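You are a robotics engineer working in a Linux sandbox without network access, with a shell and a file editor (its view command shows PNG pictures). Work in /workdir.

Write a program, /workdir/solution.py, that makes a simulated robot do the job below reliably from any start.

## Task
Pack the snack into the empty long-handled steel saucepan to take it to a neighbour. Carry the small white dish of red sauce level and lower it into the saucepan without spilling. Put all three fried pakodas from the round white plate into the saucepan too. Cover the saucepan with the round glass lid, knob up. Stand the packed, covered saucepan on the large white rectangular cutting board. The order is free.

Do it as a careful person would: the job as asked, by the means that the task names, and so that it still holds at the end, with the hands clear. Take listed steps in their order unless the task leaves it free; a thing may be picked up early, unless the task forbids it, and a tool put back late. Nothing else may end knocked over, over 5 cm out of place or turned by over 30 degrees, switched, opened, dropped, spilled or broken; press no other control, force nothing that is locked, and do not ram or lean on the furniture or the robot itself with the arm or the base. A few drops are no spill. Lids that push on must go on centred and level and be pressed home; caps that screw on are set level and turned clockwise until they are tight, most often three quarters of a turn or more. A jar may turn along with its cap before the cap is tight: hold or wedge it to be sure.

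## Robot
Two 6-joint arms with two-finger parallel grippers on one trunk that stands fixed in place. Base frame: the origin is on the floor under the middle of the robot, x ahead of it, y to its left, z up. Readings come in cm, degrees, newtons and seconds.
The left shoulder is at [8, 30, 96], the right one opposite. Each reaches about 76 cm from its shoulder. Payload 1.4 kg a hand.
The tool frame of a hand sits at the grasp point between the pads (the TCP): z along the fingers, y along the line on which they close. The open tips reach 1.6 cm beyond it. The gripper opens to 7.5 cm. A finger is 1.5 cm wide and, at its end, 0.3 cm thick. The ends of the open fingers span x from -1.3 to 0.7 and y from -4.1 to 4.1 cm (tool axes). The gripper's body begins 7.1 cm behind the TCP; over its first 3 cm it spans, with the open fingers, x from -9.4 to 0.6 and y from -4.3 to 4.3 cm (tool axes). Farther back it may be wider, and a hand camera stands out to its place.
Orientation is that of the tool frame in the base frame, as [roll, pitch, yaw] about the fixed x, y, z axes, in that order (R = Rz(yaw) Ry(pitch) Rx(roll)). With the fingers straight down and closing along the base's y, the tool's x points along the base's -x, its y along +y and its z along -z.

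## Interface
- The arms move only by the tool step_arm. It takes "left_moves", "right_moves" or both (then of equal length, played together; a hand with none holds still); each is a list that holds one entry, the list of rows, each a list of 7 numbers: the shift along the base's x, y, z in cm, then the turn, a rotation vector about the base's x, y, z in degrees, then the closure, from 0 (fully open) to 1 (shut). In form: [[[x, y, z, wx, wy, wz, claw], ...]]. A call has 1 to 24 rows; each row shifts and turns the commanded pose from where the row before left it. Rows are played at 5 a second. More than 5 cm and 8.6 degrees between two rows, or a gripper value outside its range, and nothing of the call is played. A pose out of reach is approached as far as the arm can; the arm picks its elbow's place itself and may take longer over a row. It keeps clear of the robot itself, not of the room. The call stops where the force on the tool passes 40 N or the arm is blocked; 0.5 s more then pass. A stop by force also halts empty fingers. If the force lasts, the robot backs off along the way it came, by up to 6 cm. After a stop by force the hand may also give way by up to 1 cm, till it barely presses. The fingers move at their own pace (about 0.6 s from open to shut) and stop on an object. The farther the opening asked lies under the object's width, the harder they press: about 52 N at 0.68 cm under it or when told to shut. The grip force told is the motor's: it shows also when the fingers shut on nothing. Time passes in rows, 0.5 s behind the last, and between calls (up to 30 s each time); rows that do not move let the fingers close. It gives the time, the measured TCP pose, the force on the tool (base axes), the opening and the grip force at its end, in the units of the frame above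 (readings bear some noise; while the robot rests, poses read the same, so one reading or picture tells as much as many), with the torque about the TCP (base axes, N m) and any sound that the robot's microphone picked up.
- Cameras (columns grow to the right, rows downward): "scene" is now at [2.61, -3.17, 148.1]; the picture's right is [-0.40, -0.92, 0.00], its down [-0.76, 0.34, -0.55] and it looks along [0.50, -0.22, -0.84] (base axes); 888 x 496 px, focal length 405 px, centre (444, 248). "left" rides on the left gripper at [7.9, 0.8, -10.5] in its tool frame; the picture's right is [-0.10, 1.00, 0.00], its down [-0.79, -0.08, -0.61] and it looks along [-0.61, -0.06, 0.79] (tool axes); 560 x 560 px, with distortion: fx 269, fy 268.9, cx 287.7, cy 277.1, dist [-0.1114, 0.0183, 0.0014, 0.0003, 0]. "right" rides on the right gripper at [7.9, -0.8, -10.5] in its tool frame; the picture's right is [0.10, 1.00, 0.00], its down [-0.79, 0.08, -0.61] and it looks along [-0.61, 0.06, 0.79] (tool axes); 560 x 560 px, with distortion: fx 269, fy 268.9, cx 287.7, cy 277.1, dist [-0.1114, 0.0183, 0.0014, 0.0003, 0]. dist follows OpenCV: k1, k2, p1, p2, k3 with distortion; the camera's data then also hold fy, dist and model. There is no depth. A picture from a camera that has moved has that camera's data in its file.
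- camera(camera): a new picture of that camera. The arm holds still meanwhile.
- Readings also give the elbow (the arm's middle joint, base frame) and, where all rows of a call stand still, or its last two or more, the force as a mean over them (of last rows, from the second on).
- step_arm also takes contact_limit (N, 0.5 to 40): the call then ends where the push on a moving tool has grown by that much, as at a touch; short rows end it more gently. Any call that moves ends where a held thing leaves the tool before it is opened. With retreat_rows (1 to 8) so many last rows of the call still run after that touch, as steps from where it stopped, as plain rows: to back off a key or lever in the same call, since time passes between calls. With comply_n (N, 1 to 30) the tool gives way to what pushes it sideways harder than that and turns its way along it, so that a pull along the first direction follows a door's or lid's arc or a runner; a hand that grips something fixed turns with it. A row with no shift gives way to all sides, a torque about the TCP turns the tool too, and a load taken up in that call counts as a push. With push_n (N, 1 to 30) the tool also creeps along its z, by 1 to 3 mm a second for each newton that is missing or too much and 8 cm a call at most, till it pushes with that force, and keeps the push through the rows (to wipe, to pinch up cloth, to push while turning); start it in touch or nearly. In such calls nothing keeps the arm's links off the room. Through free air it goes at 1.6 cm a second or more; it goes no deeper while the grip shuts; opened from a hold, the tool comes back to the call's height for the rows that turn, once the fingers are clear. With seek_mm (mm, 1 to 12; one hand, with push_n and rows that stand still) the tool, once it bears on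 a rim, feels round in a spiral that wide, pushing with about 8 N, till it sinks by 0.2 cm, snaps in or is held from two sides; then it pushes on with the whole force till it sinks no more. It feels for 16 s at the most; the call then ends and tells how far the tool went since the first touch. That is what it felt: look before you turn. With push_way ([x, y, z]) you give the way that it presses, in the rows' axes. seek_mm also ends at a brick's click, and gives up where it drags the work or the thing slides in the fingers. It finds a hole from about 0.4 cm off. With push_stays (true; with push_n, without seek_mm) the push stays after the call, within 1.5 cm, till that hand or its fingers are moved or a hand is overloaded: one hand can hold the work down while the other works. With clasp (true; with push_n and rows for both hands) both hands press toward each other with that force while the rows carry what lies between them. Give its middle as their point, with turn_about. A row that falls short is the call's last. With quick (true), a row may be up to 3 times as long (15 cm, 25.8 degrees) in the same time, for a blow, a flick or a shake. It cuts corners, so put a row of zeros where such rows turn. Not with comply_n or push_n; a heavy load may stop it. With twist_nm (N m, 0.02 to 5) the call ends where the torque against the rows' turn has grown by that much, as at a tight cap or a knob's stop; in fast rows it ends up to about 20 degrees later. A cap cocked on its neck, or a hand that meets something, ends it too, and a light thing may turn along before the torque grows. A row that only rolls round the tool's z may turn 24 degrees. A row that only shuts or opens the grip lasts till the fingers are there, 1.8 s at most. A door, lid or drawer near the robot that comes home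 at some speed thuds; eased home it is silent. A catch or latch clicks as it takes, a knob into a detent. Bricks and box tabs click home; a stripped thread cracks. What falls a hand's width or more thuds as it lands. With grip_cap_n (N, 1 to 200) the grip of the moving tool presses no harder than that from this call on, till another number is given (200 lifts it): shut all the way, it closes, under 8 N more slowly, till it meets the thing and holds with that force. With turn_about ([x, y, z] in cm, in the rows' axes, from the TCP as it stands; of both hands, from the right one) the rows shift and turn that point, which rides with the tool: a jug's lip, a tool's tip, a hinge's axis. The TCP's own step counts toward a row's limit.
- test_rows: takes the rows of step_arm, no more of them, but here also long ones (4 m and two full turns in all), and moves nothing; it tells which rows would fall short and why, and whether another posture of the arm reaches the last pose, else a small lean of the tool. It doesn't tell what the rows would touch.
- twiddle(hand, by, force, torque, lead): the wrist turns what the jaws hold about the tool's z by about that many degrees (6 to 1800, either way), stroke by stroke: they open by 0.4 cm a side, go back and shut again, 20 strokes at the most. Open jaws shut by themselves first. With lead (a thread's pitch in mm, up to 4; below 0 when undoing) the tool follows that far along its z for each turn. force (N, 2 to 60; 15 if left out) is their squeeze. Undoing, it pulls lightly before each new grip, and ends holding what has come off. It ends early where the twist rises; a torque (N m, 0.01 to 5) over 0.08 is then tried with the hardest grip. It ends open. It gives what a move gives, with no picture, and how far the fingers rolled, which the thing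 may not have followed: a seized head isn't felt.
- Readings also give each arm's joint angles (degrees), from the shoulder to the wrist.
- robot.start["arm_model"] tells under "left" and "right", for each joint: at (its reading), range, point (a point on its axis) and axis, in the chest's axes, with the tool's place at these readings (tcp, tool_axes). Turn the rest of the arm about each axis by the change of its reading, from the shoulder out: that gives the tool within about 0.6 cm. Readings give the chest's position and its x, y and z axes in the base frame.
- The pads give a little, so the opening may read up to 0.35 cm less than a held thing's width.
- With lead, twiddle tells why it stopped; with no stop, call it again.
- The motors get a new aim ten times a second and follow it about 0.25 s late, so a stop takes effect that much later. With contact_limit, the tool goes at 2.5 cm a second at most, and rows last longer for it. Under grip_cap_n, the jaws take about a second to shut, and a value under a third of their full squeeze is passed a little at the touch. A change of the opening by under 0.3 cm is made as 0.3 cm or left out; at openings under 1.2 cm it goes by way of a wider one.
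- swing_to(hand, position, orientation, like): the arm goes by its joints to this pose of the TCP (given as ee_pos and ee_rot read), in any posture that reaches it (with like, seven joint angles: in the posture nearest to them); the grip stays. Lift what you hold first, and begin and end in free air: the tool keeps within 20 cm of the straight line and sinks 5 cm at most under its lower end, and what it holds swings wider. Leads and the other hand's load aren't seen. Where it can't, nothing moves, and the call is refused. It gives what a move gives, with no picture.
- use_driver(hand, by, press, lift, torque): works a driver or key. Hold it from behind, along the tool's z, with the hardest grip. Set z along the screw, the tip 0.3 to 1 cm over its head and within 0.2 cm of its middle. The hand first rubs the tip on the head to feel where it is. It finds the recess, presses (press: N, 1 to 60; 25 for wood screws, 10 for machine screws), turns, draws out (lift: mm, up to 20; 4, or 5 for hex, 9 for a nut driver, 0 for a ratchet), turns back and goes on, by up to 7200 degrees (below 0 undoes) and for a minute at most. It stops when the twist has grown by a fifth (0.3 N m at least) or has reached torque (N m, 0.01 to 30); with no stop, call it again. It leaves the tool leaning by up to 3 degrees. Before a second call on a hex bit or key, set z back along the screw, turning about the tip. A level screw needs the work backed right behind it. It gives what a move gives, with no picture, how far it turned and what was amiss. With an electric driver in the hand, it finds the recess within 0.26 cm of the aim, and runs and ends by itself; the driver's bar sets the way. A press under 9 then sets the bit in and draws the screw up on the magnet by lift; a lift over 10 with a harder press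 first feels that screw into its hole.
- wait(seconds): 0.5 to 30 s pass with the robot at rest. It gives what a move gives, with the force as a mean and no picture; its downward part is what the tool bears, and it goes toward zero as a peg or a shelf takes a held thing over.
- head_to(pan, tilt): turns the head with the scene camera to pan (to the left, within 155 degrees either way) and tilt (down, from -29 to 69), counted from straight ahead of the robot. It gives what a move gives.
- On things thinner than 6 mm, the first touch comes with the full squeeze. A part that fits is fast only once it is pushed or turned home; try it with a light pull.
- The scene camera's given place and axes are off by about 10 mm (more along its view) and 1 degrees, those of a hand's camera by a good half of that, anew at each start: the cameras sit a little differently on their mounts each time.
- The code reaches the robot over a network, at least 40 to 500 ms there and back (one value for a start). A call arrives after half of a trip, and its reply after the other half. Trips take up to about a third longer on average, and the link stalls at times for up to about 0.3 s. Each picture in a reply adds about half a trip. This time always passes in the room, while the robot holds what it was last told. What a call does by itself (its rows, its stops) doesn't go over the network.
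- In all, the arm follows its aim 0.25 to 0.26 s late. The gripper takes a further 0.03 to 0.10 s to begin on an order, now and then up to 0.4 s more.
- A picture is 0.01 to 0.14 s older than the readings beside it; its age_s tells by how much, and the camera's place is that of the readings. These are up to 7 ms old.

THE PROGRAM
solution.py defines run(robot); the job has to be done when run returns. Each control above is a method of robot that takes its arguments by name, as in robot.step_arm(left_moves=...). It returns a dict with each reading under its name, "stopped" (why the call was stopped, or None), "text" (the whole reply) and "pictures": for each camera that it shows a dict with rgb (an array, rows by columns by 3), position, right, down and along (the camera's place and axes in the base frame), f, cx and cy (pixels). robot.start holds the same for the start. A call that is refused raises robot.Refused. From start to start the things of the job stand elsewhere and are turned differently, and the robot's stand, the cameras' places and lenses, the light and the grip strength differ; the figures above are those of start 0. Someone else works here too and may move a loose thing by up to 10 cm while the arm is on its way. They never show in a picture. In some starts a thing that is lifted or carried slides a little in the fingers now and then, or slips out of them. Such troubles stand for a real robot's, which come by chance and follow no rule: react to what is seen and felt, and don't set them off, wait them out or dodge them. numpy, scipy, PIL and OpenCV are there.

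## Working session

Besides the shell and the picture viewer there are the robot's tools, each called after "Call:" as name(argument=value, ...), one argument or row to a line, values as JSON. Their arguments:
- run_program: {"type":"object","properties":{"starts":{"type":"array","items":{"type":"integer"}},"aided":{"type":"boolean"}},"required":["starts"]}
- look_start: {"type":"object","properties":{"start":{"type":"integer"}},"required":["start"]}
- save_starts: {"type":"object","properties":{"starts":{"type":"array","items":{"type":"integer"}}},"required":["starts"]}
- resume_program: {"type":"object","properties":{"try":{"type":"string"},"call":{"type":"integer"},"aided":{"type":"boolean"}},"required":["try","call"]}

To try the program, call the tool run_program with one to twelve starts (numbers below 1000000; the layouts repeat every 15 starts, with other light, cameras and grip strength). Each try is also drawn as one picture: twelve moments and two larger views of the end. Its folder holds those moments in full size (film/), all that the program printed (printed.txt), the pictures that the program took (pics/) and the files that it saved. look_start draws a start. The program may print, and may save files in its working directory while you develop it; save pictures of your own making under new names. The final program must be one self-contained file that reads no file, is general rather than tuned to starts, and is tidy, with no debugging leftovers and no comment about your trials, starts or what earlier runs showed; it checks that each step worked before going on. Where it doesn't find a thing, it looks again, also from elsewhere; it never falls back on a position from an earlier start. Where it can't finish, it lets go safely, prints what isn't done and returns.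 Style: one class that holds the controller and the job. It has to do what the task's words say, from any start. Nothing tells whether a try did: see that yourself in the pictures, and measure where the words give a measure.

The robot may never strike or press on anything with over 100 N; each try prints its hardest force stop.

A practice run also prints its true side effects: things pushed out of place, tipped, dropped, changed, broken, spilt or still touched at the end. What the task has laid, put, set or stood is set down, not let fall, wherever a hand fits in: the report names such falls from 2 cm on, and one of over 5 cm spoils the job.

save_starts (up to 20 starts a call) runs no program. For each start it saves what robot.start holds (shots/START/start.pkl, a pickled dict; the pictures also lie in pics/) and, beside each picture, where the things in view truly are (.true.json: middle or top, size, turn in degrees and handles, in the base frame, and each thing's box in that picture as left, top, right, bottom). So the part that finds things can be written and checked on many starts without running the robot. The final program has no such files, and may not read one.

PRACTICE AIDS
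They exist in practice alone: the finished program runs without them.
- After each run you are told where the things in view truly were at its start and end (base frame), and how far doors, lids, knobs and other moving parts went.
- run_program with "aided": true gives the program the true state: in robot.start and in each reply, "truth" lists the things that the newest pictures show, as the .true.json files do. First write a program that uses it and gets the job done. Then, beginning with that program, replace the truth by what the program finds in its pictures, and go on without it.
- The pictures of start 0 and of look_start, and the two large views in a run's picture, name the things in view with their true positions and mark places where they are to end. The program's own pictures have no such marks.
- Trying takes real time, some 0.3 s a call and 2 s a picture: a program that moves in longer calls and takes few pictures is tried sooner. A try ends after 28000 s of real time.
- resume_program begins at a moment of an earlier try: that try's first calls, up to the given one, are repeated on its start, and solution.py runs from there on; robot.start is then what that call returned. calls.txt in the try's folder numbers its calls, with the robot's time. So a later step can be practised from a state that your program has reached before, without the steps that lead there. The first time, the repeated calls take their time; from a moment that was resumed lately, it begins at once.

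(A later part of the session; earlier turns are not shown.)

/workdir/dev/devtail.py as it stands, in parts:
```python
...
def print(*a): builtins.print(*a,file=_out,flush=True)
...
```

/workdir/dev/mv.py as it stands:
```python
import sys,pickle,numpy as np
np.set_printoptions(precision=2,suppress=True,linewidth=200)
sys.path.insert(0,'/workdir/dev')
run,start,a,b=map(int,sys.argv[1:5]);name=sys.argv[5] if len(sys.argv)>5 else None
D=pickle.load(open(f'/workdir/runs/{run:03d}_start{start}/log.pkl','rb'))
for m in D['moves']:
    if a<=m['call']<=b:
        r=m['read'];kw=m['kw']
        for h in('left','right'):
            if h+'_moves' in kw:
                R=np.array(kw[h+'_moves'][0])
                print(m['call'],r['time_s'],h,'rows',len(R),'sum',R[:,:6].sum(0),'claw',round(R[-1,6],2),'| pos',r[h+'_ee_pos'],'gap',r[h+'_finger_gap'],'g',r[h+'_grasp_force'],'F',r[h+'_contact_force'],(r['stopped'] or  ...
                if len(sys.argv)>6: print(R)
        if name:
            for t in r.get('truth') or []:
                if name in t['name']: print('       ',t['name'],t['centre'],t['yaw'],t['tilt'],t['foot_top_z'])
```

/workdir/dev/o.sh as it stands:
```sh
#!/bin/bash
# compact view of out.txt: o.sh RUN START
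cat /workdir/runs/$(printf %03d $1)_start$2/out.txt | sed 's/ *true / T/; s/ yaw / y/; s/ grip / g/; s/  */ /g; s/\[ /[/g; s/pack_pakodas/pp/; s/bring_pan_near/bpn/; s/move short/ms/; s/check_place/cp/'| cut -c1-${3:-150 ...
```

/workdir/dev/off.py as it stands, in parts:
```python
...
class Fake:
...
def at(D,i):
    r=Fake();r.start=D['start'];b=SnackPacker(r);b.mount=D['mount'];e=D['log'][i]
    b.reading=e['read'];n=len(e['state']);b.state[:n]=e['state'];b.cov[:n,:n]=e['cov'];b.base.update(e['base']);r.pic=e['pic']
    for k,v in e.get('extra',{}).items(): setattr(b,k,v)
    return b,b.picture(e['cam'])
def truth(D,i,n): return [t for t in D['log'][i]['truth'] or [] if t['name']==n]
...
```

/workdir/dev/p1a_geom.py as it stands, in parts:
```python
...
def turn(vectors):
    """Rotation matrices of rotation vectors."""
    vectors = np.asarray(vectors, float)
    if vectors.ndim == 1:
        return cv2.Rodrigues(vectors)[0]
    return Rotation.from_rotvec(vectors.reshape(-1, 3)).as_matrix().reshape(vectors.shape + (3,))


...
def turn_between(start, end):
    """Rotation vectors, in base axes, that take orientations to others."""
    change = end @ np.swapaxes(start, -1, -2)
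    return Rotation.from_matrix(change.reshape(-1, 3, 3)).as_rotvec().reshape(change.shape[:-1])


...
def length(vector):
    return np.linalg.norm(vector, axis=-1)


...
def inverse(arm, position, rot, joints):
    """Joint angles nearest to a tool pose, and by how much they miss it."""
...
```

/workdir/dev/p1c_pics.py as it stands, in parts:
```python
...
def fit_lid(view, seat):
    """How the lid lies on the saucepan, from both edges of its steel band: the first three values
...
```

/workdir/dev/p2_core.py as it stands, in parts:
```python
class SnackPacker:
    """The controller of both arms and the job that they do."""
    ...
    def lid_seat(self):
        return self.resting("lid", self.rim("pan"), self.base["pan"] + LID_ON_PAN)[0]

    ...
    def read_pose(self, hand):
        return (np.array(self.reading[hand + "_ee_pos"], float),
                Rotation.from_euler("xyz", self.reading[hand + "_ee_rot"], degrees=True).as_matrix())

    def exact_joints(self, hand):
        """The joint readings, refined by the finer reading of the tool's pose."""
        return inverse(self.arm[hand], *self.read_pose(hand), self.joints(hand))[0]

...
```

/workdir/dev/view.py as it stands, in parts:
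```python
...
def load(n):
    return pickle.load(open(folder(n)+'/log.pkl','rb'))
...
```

```bash
cd /workdir; python dev/mv.py 14 26 89 94 pakoda | cut -c1-200; python dev/mv.py 14 26 109 116 pakoda | cut -c1-200;  python dev/mv.py 14 2 66 78 | cut -c1-170; cat dev/e9.py dev/e10.py | head -120
```

```text
89 191.5 left rows 3 sum [0. 0. 0. 0. 0. 0.] claw 1.0 | pos [48.74, 35.62, 89.26] gap 3.39 g 2.3 F [2.2, -0.5, 3.0] 
        pakoda [49.2, 35.5, 88.9] -83.0 1 [87.6, 90.2]
        pakoda [41.1, 2.8, 88.7] -161.0 0 [87.5, 89.8]
        pakoda [55.5, 31.3, 88.9] -90.0 0 [87.6, 90.1]
90 192.8 left rows 3 sum [0. 0. 0. 0. 0. 0.] claw 1.0 | pos [48.74, 35.62, 89.26] gap 3.39 g 2.0 F [1.7, 0.0, 1.6] 
        pakoda [49.2, 35.5, 88.9] -83.0 1 [87.6, 90.2]
        pakoda [41.1, 2.8, 88.7] -161.0 0 [87.5, 89.8]
        pakoda [55.5, 31.3, 88.9] -90.0 0 [87.6, 90.1]
91 194.9 left rows 6 sum [-0.06 -0.13  2.5   0.15  0.27  0.21] claw 1.0 | pos [48.29, 35.53, 90.91] gap 3.39 g 2.1 F [-1.9, -0.5, -0.8] 
        pakoda [48.7, 35.4, 90.5] -83.0 1 [89.2, 91.8]
        pakoda [41.1, 2.8, 88.7] -161.0 0 [87.5, 89.8]
        pakoda [55.5, 31.3, 88.9] -90.0 0 [87.6, 90.1]
92 196.5 left rows 4 sum [ 0.39 -0.04  0.85  0.32 -1.21  0.24] claw 1.0 | pos [48.57, 35.41, 91.6] gap 3.39 g 2.3 F [-2.6, 1.1, -1.9] 
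        pakoda [49.0, 35.4, 91.2] -83.0 0 [89.9, 92.5]
        pakoda [41.1, 2.8, 88.7] -161.0 0 [87.5, 89.8]
        pakoda [55.5, 31.3, 88.9] -90.0 0 [87.6, 90.1]
93 200.3 left rows 21 sum [ -3.07 -29.54   8.48 -14.66   4.97  89.84] claw 1.0 | pos [47.68, 29.09, 95.87] gap 2.34 g 0.1 F [1.8, 0.5, 0.2] stopped in row 7 (left hand): the held thing left the tool; 
        pakoda [48.3, 34.9, 88.9] -63.0 0 [87.6, 90.1]
        pakoda [41.1, 2.8, 88.7] -161.0 0 [87.5, 89.8]
        pakoda [55.5, 31.3, 88.9] -90.0 0 [87.6, 90.1]
94 202.1 left rows 5 sum [ 0.03 -0.    3.   -0.   -0.   -0.  ] claw 1.0 | pos [47.57, 29.19, 99.12] gap 0.0 g 0.8 F [-6.0, -0.7, -2.6] 
        pakoda [48.3, 34.9, 88.9] -63.0 0 [87.6, 90.1]
        pakoda [41.1, 2.8, 88.7] -161.0 0 [87.5, 89.8]
        pakoda [55.5, 31.3, 88.9] -90.0 0 [87.6, 90.1]
109 230.5 left rows 3 sum [0. 0. 0. 0. 0. 0.] claw 1.0 | pos [47.99, 35.03, 89.27] gap 3.36 g 2.7 F [-5.1, -0.9, 1.1] 
        pakoda [48.4, 35.0, 88.9] -63.0 1 [87.6, 90.2]
        pakoda [55.5, 31.3, 88.9] -90.0 0 [87.6, 90.1]
110 232.3 left rows 6 sum [ 0.04 -0.02  2.52 -0.    0.08 -0.07] claw 1.0 | pos [47.8, 34.95, 90.41] gap 2.7 g 4.0 F [-0.8, -0.2, 0.4] stopped in row 4 (left hand): the held thing left the tool; 
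        pakoda [47.8, 34.9, 89.4] -24.0 24 [87.5, 91.3]
        pakoda [55.5, 31.3, 88.9] -90.0 0 [87.6, 90.1]
111 234.2 left rows 5 sum [ 0.03  0.    3.    0.   -0.    0.  ] claw 1.0 | pos [47.77, 34.9, 93.17] gap 2.7 g 4.0 F [-1.2, -0.1, -1.4] 
        pakoda [47.8, 34.9, 92.2] -24.0 24 [90.3, 94.1]
        pakoda [55.5, 31.3, 88.9] -90.0 0 [87.6, 90.1]
112 238.2 left rows 16 sum [-27.87  19.42  12.8    7.14 -22.03  77.92] claw 1.0 | pos [19.83, 54.12, 105.74] gap 2.7 g 4.2 F [0.7, 0.5, -2.6] 
        pakoda [19.9, 54.5, 104.6] 55.0 28 [102.3, 106.8]
        pakoda [55.5, 31.3, 88.9] -90.0 0 [87.6, 90.1]
114 243.3 left rows 16 sum [ 24.24 -46.12   0.71 -29.94  -0.27 -16.38] claw 1.0 | pos [44.19, 8.43, 107.02] gap 2.7 g 4.2 F [-4.5, 2.6, -4.0] 
        pakoda [44.1, 8.2, 106.1] 40.0 7 [104.5, 107.6]
        pakoda [55.5, 31.3, 88.9] -90.0 0 [87.6, 90.1]
116 248.4 left rows 10 sum [  7.87  22.84 -13.47  21.81   0.5  -39.51] claw 0.28 | pos [51.95, 30.95, 93.8] gap 5.4 g 0.2 F [-5.9, -0.4, -0.7] 
        pakoda [42.9, 9.0, 88.8] 43.0 0 [87.5, 90.0]
        pakoda [41.1, 2.8, 88.7] -161.0 0 [87.5, 89.8]
        pakoda [55.5, 31.3, 88.9] -90.0 0 [87.6, 90.1]
66 148.3 left rows 3 sum [0. 0. 0. 0. 0. 0.] claw 1.0 | pos [53.89, 22.25, 89.23] gap 3.38 g 6.4 F [0.5, 1.5, 1.2] 
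67 150.5 left rows 6 sum [ 0.02 -0.03  2.5  -0.15  0.42  0.31] claw 1.0 | pos [53.9, 22.08, 91.55] gap 3.19 g 3.9 F [-9.7, 1.9, -1.8] 
68 157.6 left rows 19 sum [ -5.23 -18.27   8.41 -24.83  -0.65  34.69] claw 1.0 | pos [48.6, 4.0, 99.99] gap 3.19 g 4.6 F [-6.7, 3.8, -2.6] 
69 158.9 left rows 2 sum [ 0.07 -0.19 -0.03  0.23 -0.22  0.27] claw 1.0 | pos [48.68, 3.81, 100.02] gap 3.19 g 4.6 F [0.2, 0.5, 1.4] 
71 163.1 left rows 13 sum [ 1.07 -6.05 -8.25  0.59  0.02 -0.14] claw 1.0 | pos [49.61, -2.22, 91.72] gap 3.19 g 4.7 F [-4.9, 5.0, -0.2] 
72 165.0 left rows 5 sum [ 0.12 -0.01 -2.46 -0.48 -0.37 -0.34] claw 1.0 | pos [50.11, -2.5, 89.8] gap 3.19 g 4.3 F [-0.1, 1.1, 1.3] 
73 167.1 left rows 3 sum [-0.38  0.27 -0.54  0.2   0.73 -0.14] claw 1.0 | pos [50.1, -2.59, 89.44] gap 2.67 g 0.0 F [-0.3, -0.7, 1.3] 
74 169.0 left rows 2 sum [-0.37  0.36 -0.18  1.14  1.09  0.15] claw 1.0 | pos [49.73, -2.17, 89.31] gap 2.13 g 6.4 F [-5.9, 4.3, 0.9] 
75 170.8 left rows 3 sum [0. 0. 0. 0. 0. 0.] claw 0.61 | pos [49.85, -2.4, 89.46] gap 2.94 g 0.1 F [-3.0, 1.8, -0.4] 
76 174.7 left rows 15 sum [-1.17  6.1  10.37  0.31  0.51  0.06] claw 0.61 | pos [48.0, 4.21, 97.81] gap 2.94 g 0.1 F [0.6, -1.0, -2.2] 
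77 176.7 left rows 4 sum [-0.92  0.19  3.89 -4.94 -1.39  9.47] claw 0.61 | pos [47.25, 4.33, 102.16] gap 2.94 g 0.0 F [5.0, -2.9, 3.1] 
def main(b):
    Dev.SNAP=('pakoda','dish')
    def bt(n):
        if n=='pakoda': GRIPS[n].force=(5,12,30)[min(len(b.packed),2)]
    b.before_take=bt
    b.do_job()
def truths(b,n='pakoda'): return copy.deepcopy(b.spy.truth.get(NAMES[n]))
def pak(b,rng,count):
    h='left';b.trials=[]
    for trial in range(count):
        try:
            if trial%3==0 or not b.loose or lost:
                mid=b.pakoda_level(b.rim('plate'));b.claw[h]=1-5.4/7.5
                view=b.look(h,mid+circle(9,16),leaning(b.radial(h,mid),30*DEG,degrees(-50,50,25)))
                b.sight(view,'plate');b.loose=b.see_pakodas(view,[],mid,8.5);lost=False
            if not b.loose: return
            k=rng.integers(len(b.loose));b.loose.insert(0,b.loose.pop(k));middle=b.loose[0]
            kind='A';force=float(rng.choice([2.5,5]))
            radial=b.radial(h,middle);body=hand_points(5.4,b.mount[h],1.2)
            if kind=='A':
                x=rng.uniform(-0.9,0.5);z=float(rng.choice([0.7,0.25]));tilt,roll,swing=grid(degrees(4,22,6),degrees(-100,100,20),degrees(-50,50,10));inh=np.array([x,0,z]);lik=-np.abs(tilt-6*DEG)
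            else:
                tilt,roll,swing=grid(degrees(37,43,3),degrees(170,190,10),degrees(-100,100,10));inh=np.array([-1.2,0,-0.3]);lik=-np.abs(tilt-43*DEG)
            rots=leaning(radial+swing,tilt,roll);pos=middle-rots@inh
            lik=lik-2*np.abs(rots[:,2,1])+0.5*rng.random(len(lik))
            sc=b.rate(h,[(pos+3.5*UP,rots),(pos,rots)],lik,body,b.obstacles('pakoda','floors','counter'),0.9)
            if np.isinf(sc.max()): print('no grasp',kind);continue
            pos,rot=pos[sc.argmax()],rots[sc.argmax()];b.claw[h]=1-5.4/7.5
            b.travel(h,pos+3.5*UP,rot);b.move(h,pos+3.5*UP,rot,within=0.45)
            rec=dict(kind=kind,force=force,inh=inh,rot=rot,p0=len(b.spy.log));place=b.check_place(h,'pakoda')
            if place is None or flat(place-middle)>1.5: lost=True;continue
            pos=pos+place-middle;b.way_out[h]=[(pos+3.5*UP,rot)]
            rec['short']=b.move(h,pos,rot,pace=0.9,within=0.25);rec['pos']=pos;rec['place']=place;rec['at']=b.pose(h);b.picture(h);rec['t0']=truths(b)
            b.set_gap(h,0,force);rec['gap']=b.gap(h);rec['closed']=b.pose(h);b.picture(h);rec['t1']=truths(b);b.trials.append(rec)
            print('TRIAL',trial,kind,force,inh,'gap',b.gap(h))
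            rec['res']='miss'
            if b.gap(h)>1.9:
                b.way_out[h]=();rec['res']='lift'
                st=b.play({h:b.rows_through(h,[(pos+2.3*UP,rot)],0.8)})
                if not st and b.gap(h)>1.9:
                    rec['res']='carry';spots=b.rim('plate')+rng.uniform(0,5.2,60)[:,None]*heading(rng.uniform(0,7,60))
                    ok=[s for s in spots if all(flat(s-o)>4.6 for o in b.loose[1:])];spot=at_height(ok[0],middle[2]) if ok else middle
                    r2=leaning(b.radial(h,spot),22*DEG,rng.uniform(-70,70)*DEG);p2=spot-r2@inh+(0.6 if kind=='A' else 1.2)*UP
                    st=b.play({h:b.rows_through(h,[(pos+4*UP+[-2,0,0],rot),(p2+5*UP+[-6,0,0],r2),(p2+2.5*UP,r2)],2.5)})
                    rec['gap2']=b.gap(h);rec['up']=b.pose(h);rec['t2']=truths(b)
                    if not st and b.gap(h)>1.9:
                        rec['res']='ok';b.play({h:b.rows_through(h,[(p2,r2)],1.0)});b.loose[0]=spot;b.way_out[h]=[(p2+3.5*UP,r2)]
            print('RESULT',trial,kind,force,inh,rec['res']);lost=rec['res']!='ok'
            b.set_gap(h,max(b.gap(h)+0.8,4));b.withdraw(h)
        except Setback as s: print('Setback',s);lost=True;b.set_gap(h,5.4)
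def lids(b,rng):
    h='right';b.trials=[]
    for off,wig in ((1.3,0),(0.9,0),(1.3,1),(0.6,0),(1.7,1),(0,0)):
        try:
            d=off*heading(rng.uniform(0,7))
            def planner():
                spots=b.resting('lid',b.rim('pan')+d,b.base['pan']+LID_ON_PAN)
                g=b.held.grasp if b.held else b.grasps(h,'lid')
                return b.plan_carry(h,'lid',spots,np.zeros((1,1)),('pan','handle'),spots[0]+4*UP,g)
            b.take(h,'lid',planner);plan=planner();b.travel(h,*plan.keys[0]);b.move(h,*plan.keys[1],pace=1.0)
            b.picture(h);b.tell('pan',b.rim('pan'));b.tell('lid');b.way_out[h]=plan.keys[1::-1]
            b.land(*plan.keys[2])
            if wig:
                ring=np.vstack([np.zeros(3),circle(1.3,12),circle(1.3,12)[:1],np.zeros(3)])
                rows=[np.r_[0,0,-0.5,0,0,0]]+[np.r_[s,0,0,0] for s in np.diff(ring,axis=0)]+[np.zeros(6)]
                b.play({h:rows});b.say(h,'wiggled');b.tell('lid');b.tell('pan')
            b.let_go();b.withdraw(h);print('LID',off,wig,d);b.tell('pan')
            b.look_at(h,'lid');b.park(h);b.sight(b.picture('scene'),'lid')
        except Setback as s:
            print('Setback',s);b.put_back()
def pans(b,rng):
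    h='right'
    for k in range(3):
        try:
            home=b.rim('pan').copy()
            def planner(): return b.plan_carry(h,'pan',b.resting('pan',home,0),np.zeros((1,1)),())
            b.take(h,'pan',planner);p,R=b.pose(h);print('tilt',np.arccos(-R[2,2])/DEG)
            for j in range(8):
                b.play({h:b.rows_through(h,[(p+[6,-8,4] if j%2==0 else p+[0,0,1],R)],1.3)});b.say(h,'carry')
                c,t=b.true('pan');tcp,tool=b.pose(h);print('   in hand',(c-tcp)@tool,'tilt',t['tilt'],'z',c[2],t['foot_top_z'])
            b.set_down(planner)
        except Setback as s:
            print('Setback',s);b.recover()
def main(b):
    key=tuple(b.spy.start['head pan, tilt']);x=b.spy.start['left_ee_pos'];print(key,x)
    rng=np.random.default_rng(int(abs(key[0]*1000+key[1]*10+x[0]*7777)))
    b.prepare();b.survey();b.calibrate()
    near=lambda k:abs(key[0]-k[0])+abs(key[1]-k[1])<0.7
    if near((-23.8,56.6)): pans(b,rng);b.park('right');pak(b,rng,6)
    elif near((-8.8,55.4)) or near((-14.6,42.3)) or near((-11.9,52.8)): lids(b,rng)
    else: pak(b,rng,15)
```

```bash
cd /workdir; python - <<'E'
import pickle,sys,numpy as np
sys.path.insert(0,'dev')
np.set_printoptions(precision=2,suppress=True,linewidth=200)
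for s,a,b in((28,128,141),(29,141,150)):
  D=pickle.load(open(f'runs/014_start{s}/log.pkl','rb'))
  print(D['end']['state'][:6]/np.pi*180)
  for m in D['moves']:
    if a<=m['call']<=b and 'left_moves' in m['kw']:
        r=m['read'];R=np.array(m['kw']['left_moves'][0])
        print(m['call'],R[:,:6].sum(0),r['left_ee_pos'],r['left_ee_rot'],r['left_joint angles'],r['left_contact_force'])
print(D['moves'][60]['read']['text'])
E
grep -h COVER runs/014*/out.txt | sed 's/  */ /g' | cut -c1-120 | head -24
```

```text
[ 0.34 -0.05 -0.11  1.69  1.68 -1.28]
128 [  6.37  -3.66 -11.24   0.03  -0.41  -0.14] [68.19, 16.87, 93.71] [-163.0, 43.7, -164.1] [11.2, 56.3, 0.0, 41.3, 36.1, 92.4, 19.2] [-9.2, 2.8, -1.4]
129 [-0.26 -0.28 -0.15 -0.39 -0.02  0.29] [68.11, 16.62, 92.83] [-162.6, 43.3, -163.5] [11.4, 56.3, 0.0, 43.1, 34.7, 92.4, 19.9] [6.0, -0.7, 0.2]
130 [-0.18 -0.03  0.73 -0.   -0.32 -0.04] [67.87, 16.68, 92.6] [-162.9, 42.9, -163.7] [11.4, 55.8, 0.0, 44.3, 34.3, 92.4, 19.9] [7.9, -1.5, 1.1]
131 [ 0.06 -0.09  0.96 -0.1  -0.76 -0.04] [67.82, 16.59, 93.33] [-162.6, 43.3, -163.6] [11.5, 55.2, 0.0, 44.1, 34.8, 92.4, 19.9] [6.5, -0.5, 0.4]
133 [ 0.03 -0.37 -2.15 -0.08 -0.38  0.22] [67.92, 16.2, 91.8] [-162.1, 44.3, -163.0] [12.0, 54.2, 0.0, 50.1, 28.7, 93.0, 20.3] [8.4, -1.1, 1.0]
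134 [-0.07  0.02 -0.62 -0.02  0.68 -0.04] [67.8, 16.2, 91.64] [-162.0, 43.9, -163.0] [11.9, 54.1, 0.0, 50.5, 28.7, 92.8, 20.4] [5.5, -1.1, 0.7]
135 [ 0.05  0.02 -0.46  0.16  0.32  0.03] [67.87, 16.2, 91.63] [-161.9, 44.1, -162.9] [12.0, 54.1, 0.0, 50.5, 28.5, 92.9, 20.4] [-5.8, 2.1, -1.5]
136 [-0.02  0.02 -0.45  0.17  0.53  0.  ] [67.87, 16.2, 91.6] [-161.9, 44.1, -162.9] [12.0, 54.2, 0.0, 50.5, 28.5, 92.9, 20.4] [-4.6, 1.9, 0.4]
137 [0. 0. 0. 0. 0. 0.] [67.92, 16.13, 91.75] [-161.6, 44.2, -162.8] [11.9, 54.2, 0.0, 50.3, 28.4, 92.7, 20.4] [-5.4, 1.6, 0.4]
139 [-0.06  0.09  2.14  0.35  0.69  0.11] [67.39, 16.34, 92.7] [-163.9, 41.8, -164.1] [12.0, 56.1, 0.0, 42.9, 36.9, 93.1, 20.5] [-9.3, 2.7, -2.8]
140 [ 0.47 -0.12  1.19 -0.58 -2.09 -0.16] [67.82, 16.25, 93.03] [-163.2, 42.9, -163.5] [12.0, 56.3, 0.0, 42.4, 36.0, 93.3, 20.5] [-2.9, 0.7, -1.8]
141 [ 0.04 -0.03  0.86 -0.38 -0.89 -0.29] [67.88, 16.23, 93.17] [-163.0, 43.1, -163.6] [12.0, 56.2, 0.0, 42.3, 35.8, 93.0, 20.3] [3.1, -0.6, -2.3]
[-1.26  0.26 -0.92  3.22 -2.63 -1.18]
141 [ 3.77 -1.57 -8.95  0.04  0.06  0.13] [68.15, 18.25, 94.28] [-162.9, 48.5, -138.8] [15.0, 54.8, 0.0, 44.2, 35.6, 115.6, 37.6] [-0.9, 0.6, -0.5]
142 [ 0.09  0.16 -0.11 -0.03 -0.28  0.12] [68.21, 18.32, 94.19] [-162.8, 48.5, -138.7] [14.9, 55.0, 0.0, 44.0, 35.5, 115.6, 37.6] [-8.6, 2.4, -1.3]
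144 [-0.03 -0.06 -2.61 -0.01 -0.32  0.18] [68.36, 18.31, 91.22] [-163.0, 48.7, -138.5] [15.0, 55.4, 0.0, 50.2, 29.0, 116.0, 37.8] [3.4, -0.1, 1.3]
145 [-0.18 -0.05  0.36 -0.24 -0.25 -0.17] [68.21, 18.33, 90.7] [-163.2, 48.6, -138.7] [15.0, 55.1, 0.0, 51.7, 27.9, 116.0, 37.8] [8.1, -2.4, 0.2]
146 [-0.03 -0.07  0.88 -0.27 -0.42 -0.12] [68.12, 18.31, 90.78] [-163.2, 48.5, -138.6] [15.0, 54.8, 0.0, 52.0, 28.0, 115.9, 37.9] [1.2, -0.3, -2.6]
147 [ 0.06 -0.05  0.8  -0.21 -0.49 -0.22] [68.05, 18.32, 91.68] [-162.8, 48.6, -138.3] [15.0, 54.2, 0.0, 51.3, 29.1, 115.9, 37.9] [0.7, 0.1, -2.3]
148 [0. 0. 0. 0. 0. 0.] [68.11, 18.3, 91.76] [-162.4, 48.7, -138.0] [15.0, 54.2, 0.0, 51.2, 29.0, 115.9, 38.0] [2.4, -0.3, -0.1]
150 [ 0.1  -0.05  2.22  0.06  0.02 -0.22] [67.8, 18.4, 93.9] [-163.4, 48.2, -139.0] [15.0, 54.0, 0.0, 46.3, 34.8, 115.6, 37.8] [-6.4, 1.2, -4.0]
time_s: 172.7
left_ee_pos: [40.87, -2.9, 90.08]
left_ee_rot: [-160.9, 22.1, 149.5]
left_contact_force: [-1.7, 1.7, 1.8]
left_moment: [-0.05, -0.02, 0.03]
left_finger_gap: 2.76
left_grasp_force: 2.4
left_joint angles: [37.1, 35.6, 0.0, 78.3, 42.1, 73.5, 6.4]
left_elbow: [19.8, 19.48, 117.5]
right_ee_pos: [19.97, -53.97, 105.36]
right_ee_rot: [179.0, 29.1, 125.4]
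right_contact_force: [0.3, 0.3, -0.4]
right_moment: [0.0, -0.02, -0.01]
right_finger_gap: 3.24
right_grasp_force: 0.0
right_joint angles: [-61.3, -13.8, 0.0, 101.7, 63.2, 85.8, -5.8]
right_elbow: [3.89, -26.21, 121.6]
left joints allow a turn about the tool's z of: [130.0, -110.0]
chest position: [-0.01, 0.0, 96.0]
chest axes: [[1.0, 0.0, 0.0], [0.0, 1.0, 0.0], [0.0, 0.0, 1.0]]
head pan, tilt: [-8.0, 51.9]
 COVER None tilt [0. 0. 0.] base 8.6 off [ 0.41 -0.29 0.05]
 COVER None tilt [0. 0. 0.] base 8.6 off [ 0.41 -0.29 0.05]
 COVER None tilt [0. 0. 0.] base 8.6 off [ 0.41 -0.29 0.05]
 COVER [ 64.93 -34.59 98.42] tilt [0. 0. 0.] base 9.26704958540349 off [-0.59 0.61 0.72]
 COVER None tilt [0. 0. 0.] base 8.6 off [ 0.03 -0.05 0.05]
 COVER None tilt [0. 0. 0.] base 8.6 off [ 0.03 -0.05 0.05]
 COVER None tilt [0. 0. 0.] base 8.6 off [ 0.03 -0.05 0.05]
 COVER [ 66.33 -36.77 97.88] tilt [-0. -0. 0.] base 8.875503254109274 off [-0.37 0.48 0.33]
 COVER None tilt [0. 0. 0.] base 8.6 off [0.31 0.16 0.05]
 COVER None tilt [0. 0. 0.] base 8.6 off [0.31 0.16 0.05]
 COVER None tilt [0. 0. 0.] base 8.6 off [0.31 0.16 0.05]
 COVER [ 66. -36.6 97.9] tilt [-0. -0. 0.] base 8.77831348474053 off [-0.15 0.3 0.23]
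 COVER None tilt [0. 0. 0.] base 8.6 off [ 0.09 -0.21 0.05]
 COVER None tilt [0. 0. 0.] base 8.6 off [ 0.09 -0.21 0.05]
 COVER None tilt [0. 0. 0.] base 8.6 off [ 0.09 -0.21 0.05]
 COVER None tilt [0. 0. 0.] base 8.6 off [0.33 0.08 0.05]
 COVER None tilt [0. 0. 0.] base 8.6 off [0.33 0.08 0.05]
 COVER None tilt [0. 0. 0.] base 8.6 off [0.33 0.08 0.05]
 COVER [ 71.62 -31.42 97.74] tilt [-0. 0. 0.] base 8.6 off [-0.25 0.25 0.05]
 COVER None tilt [0. 0. 0.] base 8.6 off [ 0.07 -0.03 0.05]
 COVER None tilt [0. 0. 0.] base 8.6 off [ 0.07 -0.03 0.05]
 COVER None tilt [0. 0. 0.] base 8.6 off [ 0.07 -0.03 0.05]
 COVER [ 62.65 -40.76 97.57] tilt [-0. -0. 0.] base 8.641856354639973 off [-0.07 0.19 0.09]
 COVER None tilt [0. 0. 0.] base 8.6 off [ 0.23 -0.22 0.05]
```

```bash
cd /workdir/dev; cat t_cov.py; python - <<'E'
from off import *
for d in sorted(glob.glob('/workdir/runs/014_start*')):
    D=pickle.load(open(d+'/log.pkl','rb'));s=int(d.split('start')[1])
    I=[i for i,e in enumerate(D['log']) if 'cover/look_at' in e['tag'] and e['cam']=='right']
    for i in I[-1:]:
        b,v=at(D,i);t=truth(D,i,'saucepan lid')
        if not t or not b.covered: continue
        seat=b.lid_seat();f=fit_lid(v,seat);print(s,i,'sup',round(f.support,2),'shift',f.state[:3],'tilt',f.state[3:]/DEG,'true',t[0]['centre'],t[0]['tilt'],'counter',round(b.counter,2))
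E
```

```text
from off import *
ims=[]
for s in eval(sys.argv[2]):
    D=pickle.load(open(f'/workdir/runs/{int(sys.argv[1]):03d}_start{s}/log.pkl','rb'));n=0
    for i,e in enumerate(D['log']):
        if e['cam']=='right' and 'cover' in e['tag'] and 'look_at' in e['tag'] and e['base']['lid']>7:
            b,v=at(D,i);seat=b.lid_seat();f=fit_lid(v,seat);L=truth(D,i,'saucepan lid');n+=1
            band=np.vstack([circle(9.0,60),circle(7.9,60)[::-1]+0.1*UP])
            p=project(v,placed(band,seat+f.state[:3],turn(np.r_[f.state[3:],0])))
            print(s,i,'eye',v.position-seat,'true tilt',L and L[0]['tilt'],'fit',f.state[:3],f.state[3:]/DEG,'sup %.2f match %.2f'%(f.support,f.match))
            if n<=4:
                im=v.rgb.copy();im[v.hidden]=im[v.hidden]//2+np.array([60,0,0],np.uint8);im=draw(v,[p[::2]],1,im);c=559-project(v,seat).astype(int)
                im=np.pad(im,((200,200),(200,200),(0,0)))[c[1]+50:c[1]+350,c[0]+50:c[0]+350].copy();cv2.putText(im,f'{s}:{i}',(3,14),0,0.5,(0,255,0),1);ims.append(im)
ims=ims[:18];ims+=[ims[0]*0]*(-len(ims)%6)
cv2.imwrite('/workdir/pics/v.png',np.vstack([np.hstack(ims[k:k+6]) for k in range(0,len(ims),6)])[...,::-1])
0 64 sup 0.71 shift [-0.59  0.61  0.67] tilt [0.93 2.46] true [65.7, -35.1, 100.0] 3 counter 87.05
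16 71 sup 0.71 shift [-0.37  0.48  0.28] tilt [-0.32 -0.25] true [66.1, -36.1, 99.7] 0 counter 86.9
18 71 sup 0.77 shift [-0.15  0.3   0.18] tilt [-0.28 -0.35] true [66.8, -36.2, 99.6] 0 counter 87.03
19 64 sup 0.31 shift [-2.11 -3.42  0.44] tilt [-3.29  1.33] true [62.1, -40.4, 99.6] 0 counter 86.99
2 58 sup 0.77 shift [-0.25  0.25 -0.09] tilt [-0.27  0.45] true [72.1, -31.4, 99.6] 0 counter 87.04
21 62 sup 0.67 shift [-0.07  0.19  0.04] tilt [-0.77 -0.07] true [61.8, -41.4, 99.6] 0 counter 86.83
22 71 sup 0.72 shift [0.05 0.09 0.3 ] tilt [-0.04 -0.01] true [66.5, -35.9, 99.6] 0 counter 87.03
24 63 sup 0.72 shift [-0.19  0.27  0.03] tilt [-0.74  0.19] true [66.7, -35.3, 99.6] 0 counter 87.03
25 64 sup 0.26 shift [ 2.53 -2.5   0.6 ] tilt [ 2.3  -2.55] true [66.4, -33.2, 99.6] 0 counter 86.68
26 58 sup 0.77 shift [ 0.04  0.06 -0.01] tilt [-0.32 -0.3 ] true [69.6, -21.1, 99.6] 0 counter 87.15
```

```bash
cd /workdir; for x in "2 167" "22 203" "26 50" "26 175" "26 181"; do set -- $x; echo "--- $x"; dev/o.sh 14 $1 140 | grep -B3 -A3 "STOP $2" | grep -v "seen\|pakodas"; python dev/mv.py 14 $1 $(($2-1)) $2 | cut -c1-190; done; dev/o.sh 14 18 140 | grep -B6 -A1 "met something" 
```

```text
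--- 2 167
 pic 43 [163 347.1s] right attempt/stand_on_board/take/lift
 pic 44 [164 347.1s] scene attempt/stand_on_board/take/lift
== set_down pan ('board',)
 STOP 167 stopped in row 4 (right hand): the arm was blocked; the commanded pose is now the measured one
[167 358.9s] ms 3.55 rot 7.6 right [67.67 -18.35 96.26] gap 0.76 g57.0 F [-0.3, -0.3, -2.4]
 pan T[71.39 -25.02 93.4 ] y-106.0 tilt 4 [87.7, 99.0] 
 pic 45 [168 358.9s] right attempt/stand_on_board/set_down/cp
166 356.7 right rows 8 sum [ 5.16 -6.25  0.21 -0.09  0.08 -1.74] claw 1.0 | pos [69.69, -17.42, 100.0] gap 0.78 g 56.8 F [-10.5, -1.4, -10.5] 
167 358.9 right rows 4 sum [ 0.27 -0.52 -0.28 -5.09 -2.05  2.57] claw 1.0 | pos [68.23, -17.67, 96.57] gap 0.76 g 57.0 F [-0.3, -0.3, -2.4] stopped in row 4 (right hand): the arm was blocked
--- 22 203
 pic 52 [196 365.5s] right attempt/stand_on_board/take/lift
 pic 53 [197 365.5s] scene attempt/stand_on_board/take/lift
== set_down pan ('board',)
 STOP 203 stopped in row 4 (right hand): the arm was blocked; the commanded pose is now the measured one
[203 379.6s] ms 3.29 rot 7.0 right [65.93 -20.26 95.99] gap 0.62 g58.0 F [1.6, -0.2, -3.2]
 pan T[67.09 -28.8 93.2 ] y-68.0 tilt 3 [87.3, 99.0] 
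 pic 54 [204 379.6s] right attempt/stand_on_board/set_down/cp
202 377.6 right rows 4 sum [-0.03 -0.07  1.02 -0.19 -1.03 -0.46] claw 1.0 | pos [68.08, -21.21, 97.32] gap 0.68 g 58.2 F [6.4, 1.2, -8.0] 
203 379.6 right rows 4 sum [ 0.11 -0.03  0.94  0.12 -1.13 -0.35] claw 1.0 | pos [66.6, -20.66, 95.42] gap 0.62 g 58.0 F [1.6, -0.2, -3.2] stopped in row 4 (right hand): the arm was blocked; 
--- 26 50
== set_down pan ()
[49 102.6s] ms 0.20 rot 0.7 right [46.83 -2.37 98.05] gap 0.78 g51.2 F [2.3, 3.5, -4.8]
 pan T[46.93 5.25 95.6 ] y-42.0 tilt 2 [89.9, 101.3] 
 STOP 50 stopped in row 8 (right hand): the arm was blocked; the commanded pose is now the measured one
[51 107.1s] landed 0.04 [-0.56 -0.33 0.04] right [46.42 -2.62 93.99] gap 0.78 g50.7 F [-6.3, -4.5, 0.9]
 pan T[46.54 4.95 91.9 ] y-41.0 tilt 2 [86.5, 97.3] 
[52 108.8s] gap (3.38,) right [47. -2.24 94.48] gap 3.36 g0.1 F [-3.5, -2.38, 0.06]
49 102.6 right rows 2 sum [ 0.3   0.02 -0.3   0.54  0.39  1.28] claw 1.0 | pos [47.31, -1.95, 99.62] gap 0.78 g 51.2 F [2.3, 3.5, -4.8] 
50 105.5 right rows 8 sum [ 0.16  0.09 -4.05 -0.42 -0.13  0.55] claw 1.0 | pos [46.84, -2.16, 95.61] gap 0.78 g 50.9 F [-0.2, 0.9, -0.4] stopped in row 8 (right hand): the arm was blocked; t
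--- 26 175
[170 358.9s] ms 0.19 rot 0.3 right [38.15 10.78 94.34] gap 3.96 g0.2 F [0.7, -0.5, 2.1]
[171 360.5s] gap (0, 60) right [38.1 10.87 94.3 ] gap 0.6 g50.7 F [0.81, -0.7, 2.72]
 pic 47 [172 360.5s] right attempt/stand_on_board/take/lift
 STOP 175 stopped in row 7 (right hand): the arm was blocked; the commanded pose is now the measured one
[175 368.4s] ms 3.84 rot 8.6 right [36.06 9.72 95.2 ] gap 0.54 g51.1 F [-0.6, -1.7, -2.8]
 pan T[44.15 4.72 92. ] y-39.0 tilt 3 [86.2, 97.8] 
 pic 48 [176 368.4s] right attempt/stand_on_board/take/lift
174 365.6 right rows 7 sum [ 0.83  0.49  3.42  2.77 -4.07  0.13] claw 1.0 | pos [37.17, 10.42, 96.98] gap 0.6 g 50.8 F [0.6, -0.6, -9.7] 
175 368.4 right rows 7 sum [ 1.03  0.68  3.11  3.81 -4.48 -0.27] claw 1.0 | pos [36.3, 10.33, 96.79] gap 0.54 g 51.1 F [-0.6, -1.7, -2.8] stopped in row 7 (right hand): the arm was blocked; 
--- 26 181
 pic 48 [176 368.4s] right attempt/stand_on_board/take/lift
 pic 49 [177 368.4s] scene attempt/stand_on_board/take/lift
== set_down pan ('board',)
 STOP 181 stopped in row 4 (right hand): the arm was blocked; the commanded pose is now the measured one
[181 383.8s] ms 3.52 rot 6.2 right [64.39 -13.65 95.96] gap 0.51 g51.1 F [-1.4, 1.2, -1.6]
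 pan T[69.26 -20.7 93. ] y-70.0 tilt 2 [87.6, 98.3] 
 pic 50 [182 383.8s] right attempt/stand_on_board/set_down/cp
180 381.7 right rows 7 sum [ 1.15 -1.14  3.89 -0.37 -5.79 -1.1 ] claw 1.0 | pos [66.03, -13.58, 100.01] gap 0.51 g 50.8 F [-8.7, -2.4, -10.8] 
181 383.8 right rows 4 sum [-0.01 -0.11  1.48 -0.01 -2.54  0.27] claw 1.0 | pos [65.19, -13.31, 98.03] gap 0.51 g 51.1 F [-1.4, 1.2, -1.6] stopped in row 4 (right hand): the arm was blocked;
 pic 46 [173 325.1s] right attempt/stand_on_board/take/look_at
 seen pan T[44.4 -1.03 91.9 ] y118.0 tilt 0 [87.0, 96.7] err [-0.41 -0.13]
[176 332.4s] ms 0.07 rot 0.1 right [39.71 5.78 99.7 ] gap 4.04 g0.1 F [0.7, 1.0, -1.5]
 pic 47 [177 332.4s] right attempt/stand_on_board/take/cp
 seen pan T[44.4 -1.03 91.9 ] y118.0 tilt 0 [87.0, 96.7] err [-0.29 -0.18]
[181 340.7s] ms 2.59 rot 5.3 right [40.72 7.61 95.88] gap 4.03 g0.1 F [-0.7, -0.4, 12.6]
Setback: the hand met something on its way to the pan
 pic 48 [185 349.1s] scene attempt/recover/survey
```

```bash
cd /workdir/dev; cat > t_blk.py <<'E'
from off import *
out=[]
for d in sorted(glob.glob(f'/workdir/runs/{int(sys.argv[1]):03d}_start*')):
    D=pickle.load(open(d+'/log.pkl','rb'));s=int(d.split('start')[1]);r=Fake();r.start=D['start'];b=SnackPacker(r);h='right'
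    aim=b.read_pose(h)
    for m in D['moves']:
        b.reading=m['read']
        if h+'_moves' not in m['kw']: continue
        rows=np.array(m['kw'][h+'_moves'][0])
        for row in rows: aim=aim[0]+row[:3],turn(row[3:6]*DEG)@aim[1]
        p,R=b.read_pose(h);st=m['read']['stopped']
        if b.gap(h)<1 and m['read'][h+'_grasp_force']>30 and b.gap(h)>0.3:
            q=b.exact_joints(h);qa=inverse(b.arm[h],*aim,q)[0]
            out.append((length(aim[0]-p),f"{s} c{m['call']} rows {len(rows)} last {np.abs(rows[-1,:6]).sum()==0} err {aim[0]-p} {length(aim[0]-p):.1f} rot {length(turn_between(R,aim[1]))/DEG:.1f} dq {(qa-q)/DEG} elbow {q[2]/DEG:.0f} {'BLOCKED' if st else ''}"))
        if st: aim=p,R
out.sort(reverse=True);print(len(out))
for e,l in out[:int(sys.argv[2])]: print(l)
print([l for e,l in out[int(sys.argv[2]):] if 'BLOCK' in l])
E
python t_blk.py 14 40
```

```text
217
22 c203 rows 4 last True err [ 3.68 -1.55 11.76] 12.4 rot 21.1 dq [  0.13  -5.39  -3.66 -10.71   6.26  -6.45] elbow 46 BLOCKED
2 c167 rows 4 last True err [ 3.71 -0.69 10.64] 11.3 rot 20.8 dq [ -0.05  -4.49  -2.23 -12.11   2.91  -5.74] elbow 45 BLOCKED
22 c202 rows 4 last True err [ 2.09 -0.97  8.92] 9.2 rot 14.2 dq [ 0.09 -4.33 -2.99 -6.28  3.93 -3.74] elbow 46 
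26 c181 rows 4 last True err [ 1.97 -1.64  8.83] 9.2 rot 14.6 dq [-1.05 -6.49  0.42 -7.54  2.39 -3.1 ] elbow 52 BLOCKED
26 c175 rows 7 last True err [3.18 1.73 8.43] 9.2 rot 18.6 dq [ 0.83 -4.32 -2.41 -9.26  5.82 -6.8 ] elbow 95 BLOCKED
24 c188 rows 2 last True err [ 2.31 -0.2   8.1 ] 8.4 rot 16.2 dq [-0.2  -3.69 -4.45 -5.55 -0.9  -3.48] elbow 52 
16 c230 rows 4 last True err [ 2.74 -0.35  7.92] 8.4 rot 16.7 dq [-0.1  -4.41 -2.51 -7.76  0.06 -2.99] elbow 49 
25 c211 rows 4 last True err [3.26 1.51 7.54] 8.4 rot 15.1 dq [-0.03 -3.51 -3.21 -7.29  3.43 -3.91] elbow 91 
21 c173 rows 2 last True err [ 2.15 -0.86  8.02] 8.4 rot 15.0 dq [ 0.18 -5.24 -0.42 -8.21  2.91 -3.51] elbow 70 
24 c187 rows 4 last True err [ 2.47 -0.2   7.94] 8.3 rot 16.2 dq [-0.13 -3.56 -4.34 -5.81 -0.65 -3.55] elbow 52 
16 c232 rows 8 last True err [ 3.29 -0.48  7.61] 8.3 rot 17.0 dq [-0.29 -4.32 -1.83 -8.6  -0.32 -3.31] elbow 62 
22 c201 rows 2 last True err [ 1.98 -0.94  7.97] 8.3 rot 13.1 dq [ 0.05 -4.21 -1.86 -6.39  3.58 -3.79] elbow 46 
16 c229 rows 4 last True err [ 2.83 -0.19  7.75] 8.3 rot 16.5 dq [ 0.08 -4.5  -2.08 -8.08  0.16 -2.65] elbow 50 
25 c210 rows 7 last True err [3.32 1.49 7.27] 8.1 rot 14.6 dq [-0.01 -3.46 -3.41 -6.5   3.65 -3.87] elbow 91 
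24 c190 rows 8 last True err [ 2.93 -0.25  7.58] 8.1 rot 16.1 dq [-0.29 -3.56 -3.39 -6.7  -1.16 -3.42] elbow 65 
21 c175 rows 8 last True err [ 2.75 -0.76  7.59] 8.1 rot 15.0 dq [ 0.23 -4.47 -0.65 -8.77  2.86 -3.25] elbow 80 
21 c172 rows 2 last True err [ 2.22 -0.9   7.7 ] 8.1 rot 14.8 dq [ 0.12 -5.01 -0.27 -8.29  2.82 -3.72] elbow 70 
2 c162 rows 5 last True err [1.71 0.11 7.77] 8.0 rot 12.0 dq [ 0.18 -4.08 -2.4  -5.42  4.46 -3.7 ] elbow 79 
19 c208 rows 2 last True err [ 2.87 -0.95  7.34] 7.9 rot 15.4 dq [ 0.08 -3.81 -0.98 -9.35  2.76 -3.7 ] elbow 72 
24 c186 rows 4 last True err [ 2.64 -0.16  7.39] 7.9 rot 15.9 dq [-0.09 -3.57 -3.5  -6.29 -0.67 -3.58] elbow 52 
2 c166 rows 8 last True err [ 1.98 -0.42  7.49] 7.8 rot 13.4 dq [ 0.08 -3.   -2.37 -6.81  1.99 -3.63] elbow 43 
25 c214 rows 24 last False err [ 3.55 -0.17  6.89] 7.7 rot 13.6 dq [-0.17 -1.17 -5.5  -5.74  2.47 -3.8 ] elbow 66 
19 c207 rows 2 last True err [ 2.98 -1.06  6.98] 7.7 rot 15.0 dq [-0.02 -3.3  -1.44 -8.86  2.73 -3.86] elbow 72 
2 c161 rows 7 last True err [1.97 0.41 7.37] 7.6 rot 11.9 dq [ 0.25 -3.41 -2.76 -5.5   4.69 -3.92] elbow 80 
25 c215 rows 7 last True err [ 3.21 -0.73  6.8 ] 7.6 rot 13.2 dq [-0.26 -0.45 -6.75 -4.91  2.73 -3.54] elbow 45 
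0 c188 rows 2 last True err [ 2.28 -0.08  7.2 ] 7.6 rot 16.1 dq [ 0.04 -5.51  0.66 -9.32 -0.3  -2.79] elbow 52 
0 c187 rows 4 last True err [ 2.19 -0.06  7.23] 7.6 rot 16.0 dq [ 0.09 -5.62  0.48 -8.67 -0.25 -3.11] elbow 52 
21 c171 rows 2 last True err [ 2.31 -0.92  7.14] 7.6 rot 14.4 dq [ 0.05 -4.51 -0.15 -8.4   2.56 -3.9 ] elbow 70 
2 c165 rows 24 last False err [ 2.24 -0.22  7.04] 7.4 rot 13.0 dq [ 0.04 -2.62 -2.4  -6.96  2.27 -3.67] elbow 65 
16 c228 rows 2 last True err [ 2.95 -0.23  6.73] 7.4 rot 15.9 dq [ 0.03 -3.98 -1.21 -8.67  0.06 -2.87] elbow 48 
19 c210 rows 8 last True err [ 2.65 -0.92  6.79] 7.3 rot 13.9 dq [ 0.1  -3.83 -0.53 -8.38  2.83 -3.3 ] elbow 81 
25 c216 rows 5 last True err [ 3.12 -0.69  6.59] 7.3 rot 13.3 dq [-0.25 -1.1  -5.45 -5.47  2.02 -4.11] elbow 43 
22 c200 rows 4 last True err [ 2.01 -0.88  6.95] 7.3 rot 12.1 dq [-0.05 -3.4  -1.69 -6.37  3.   -3.72] elbow 45 
19 c206 rows 5 last True err [ 2.98 -1.06  6.51] 7.2 rot 14.0 dq [-0.2  -2.74 -1.95 -8.    2.07 -3.82] elbow 73 
0 c191 rows 8 last True err [ 2.49 -0.2   6.71] 7.2 rot 15.2 dq [-0.08 -4.85  0.25 -8.58 -0.36 -2.95] elbow 65 
21 c170 rows 4 last True err [ 2.41 -0.84  6.66] 7.1 rot 13.7 dq [-0.1  -3.89 -0.46 -8.15  1.8  -3.66] elbow 70 
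25 c218 rows 9 last True err [ 3.18 -0.63  6.32] 7.1 rot 13.0 dq [-0.09 -2.19 -3.12 -6.19  2.47 -4.05] elbow 57 
0 c186 rows 6 last True err [ 2.22 -0.07  6.71] 7.1 rot 15.6 dq [-0.07 -5.2   0.38 -8.15 -0.97 -3.54] elbow 51 
22 c199 rows 8 last True err [ 2.15 -0.77  6.55] 6.9 rot 11.4 dq [-0.05 -2.14 -3.4  -5.34  2.91 -3.53] elbow 45 
25 c209 rows 7 last True err [3.01 1.34 6.05] 6.9 rot 12.4 dq [-0.09 -3.27 -2.99 -4.88  3.07 -3.67] elbow 92 
['26 c50 rows 8 last True err [2.36 1.92 5.31] 6.1 rot 11.9 dq [-0.27 -1.5  -2.67 -6.66 -0.43  2.32] elbow 105 BLOCKED']
```

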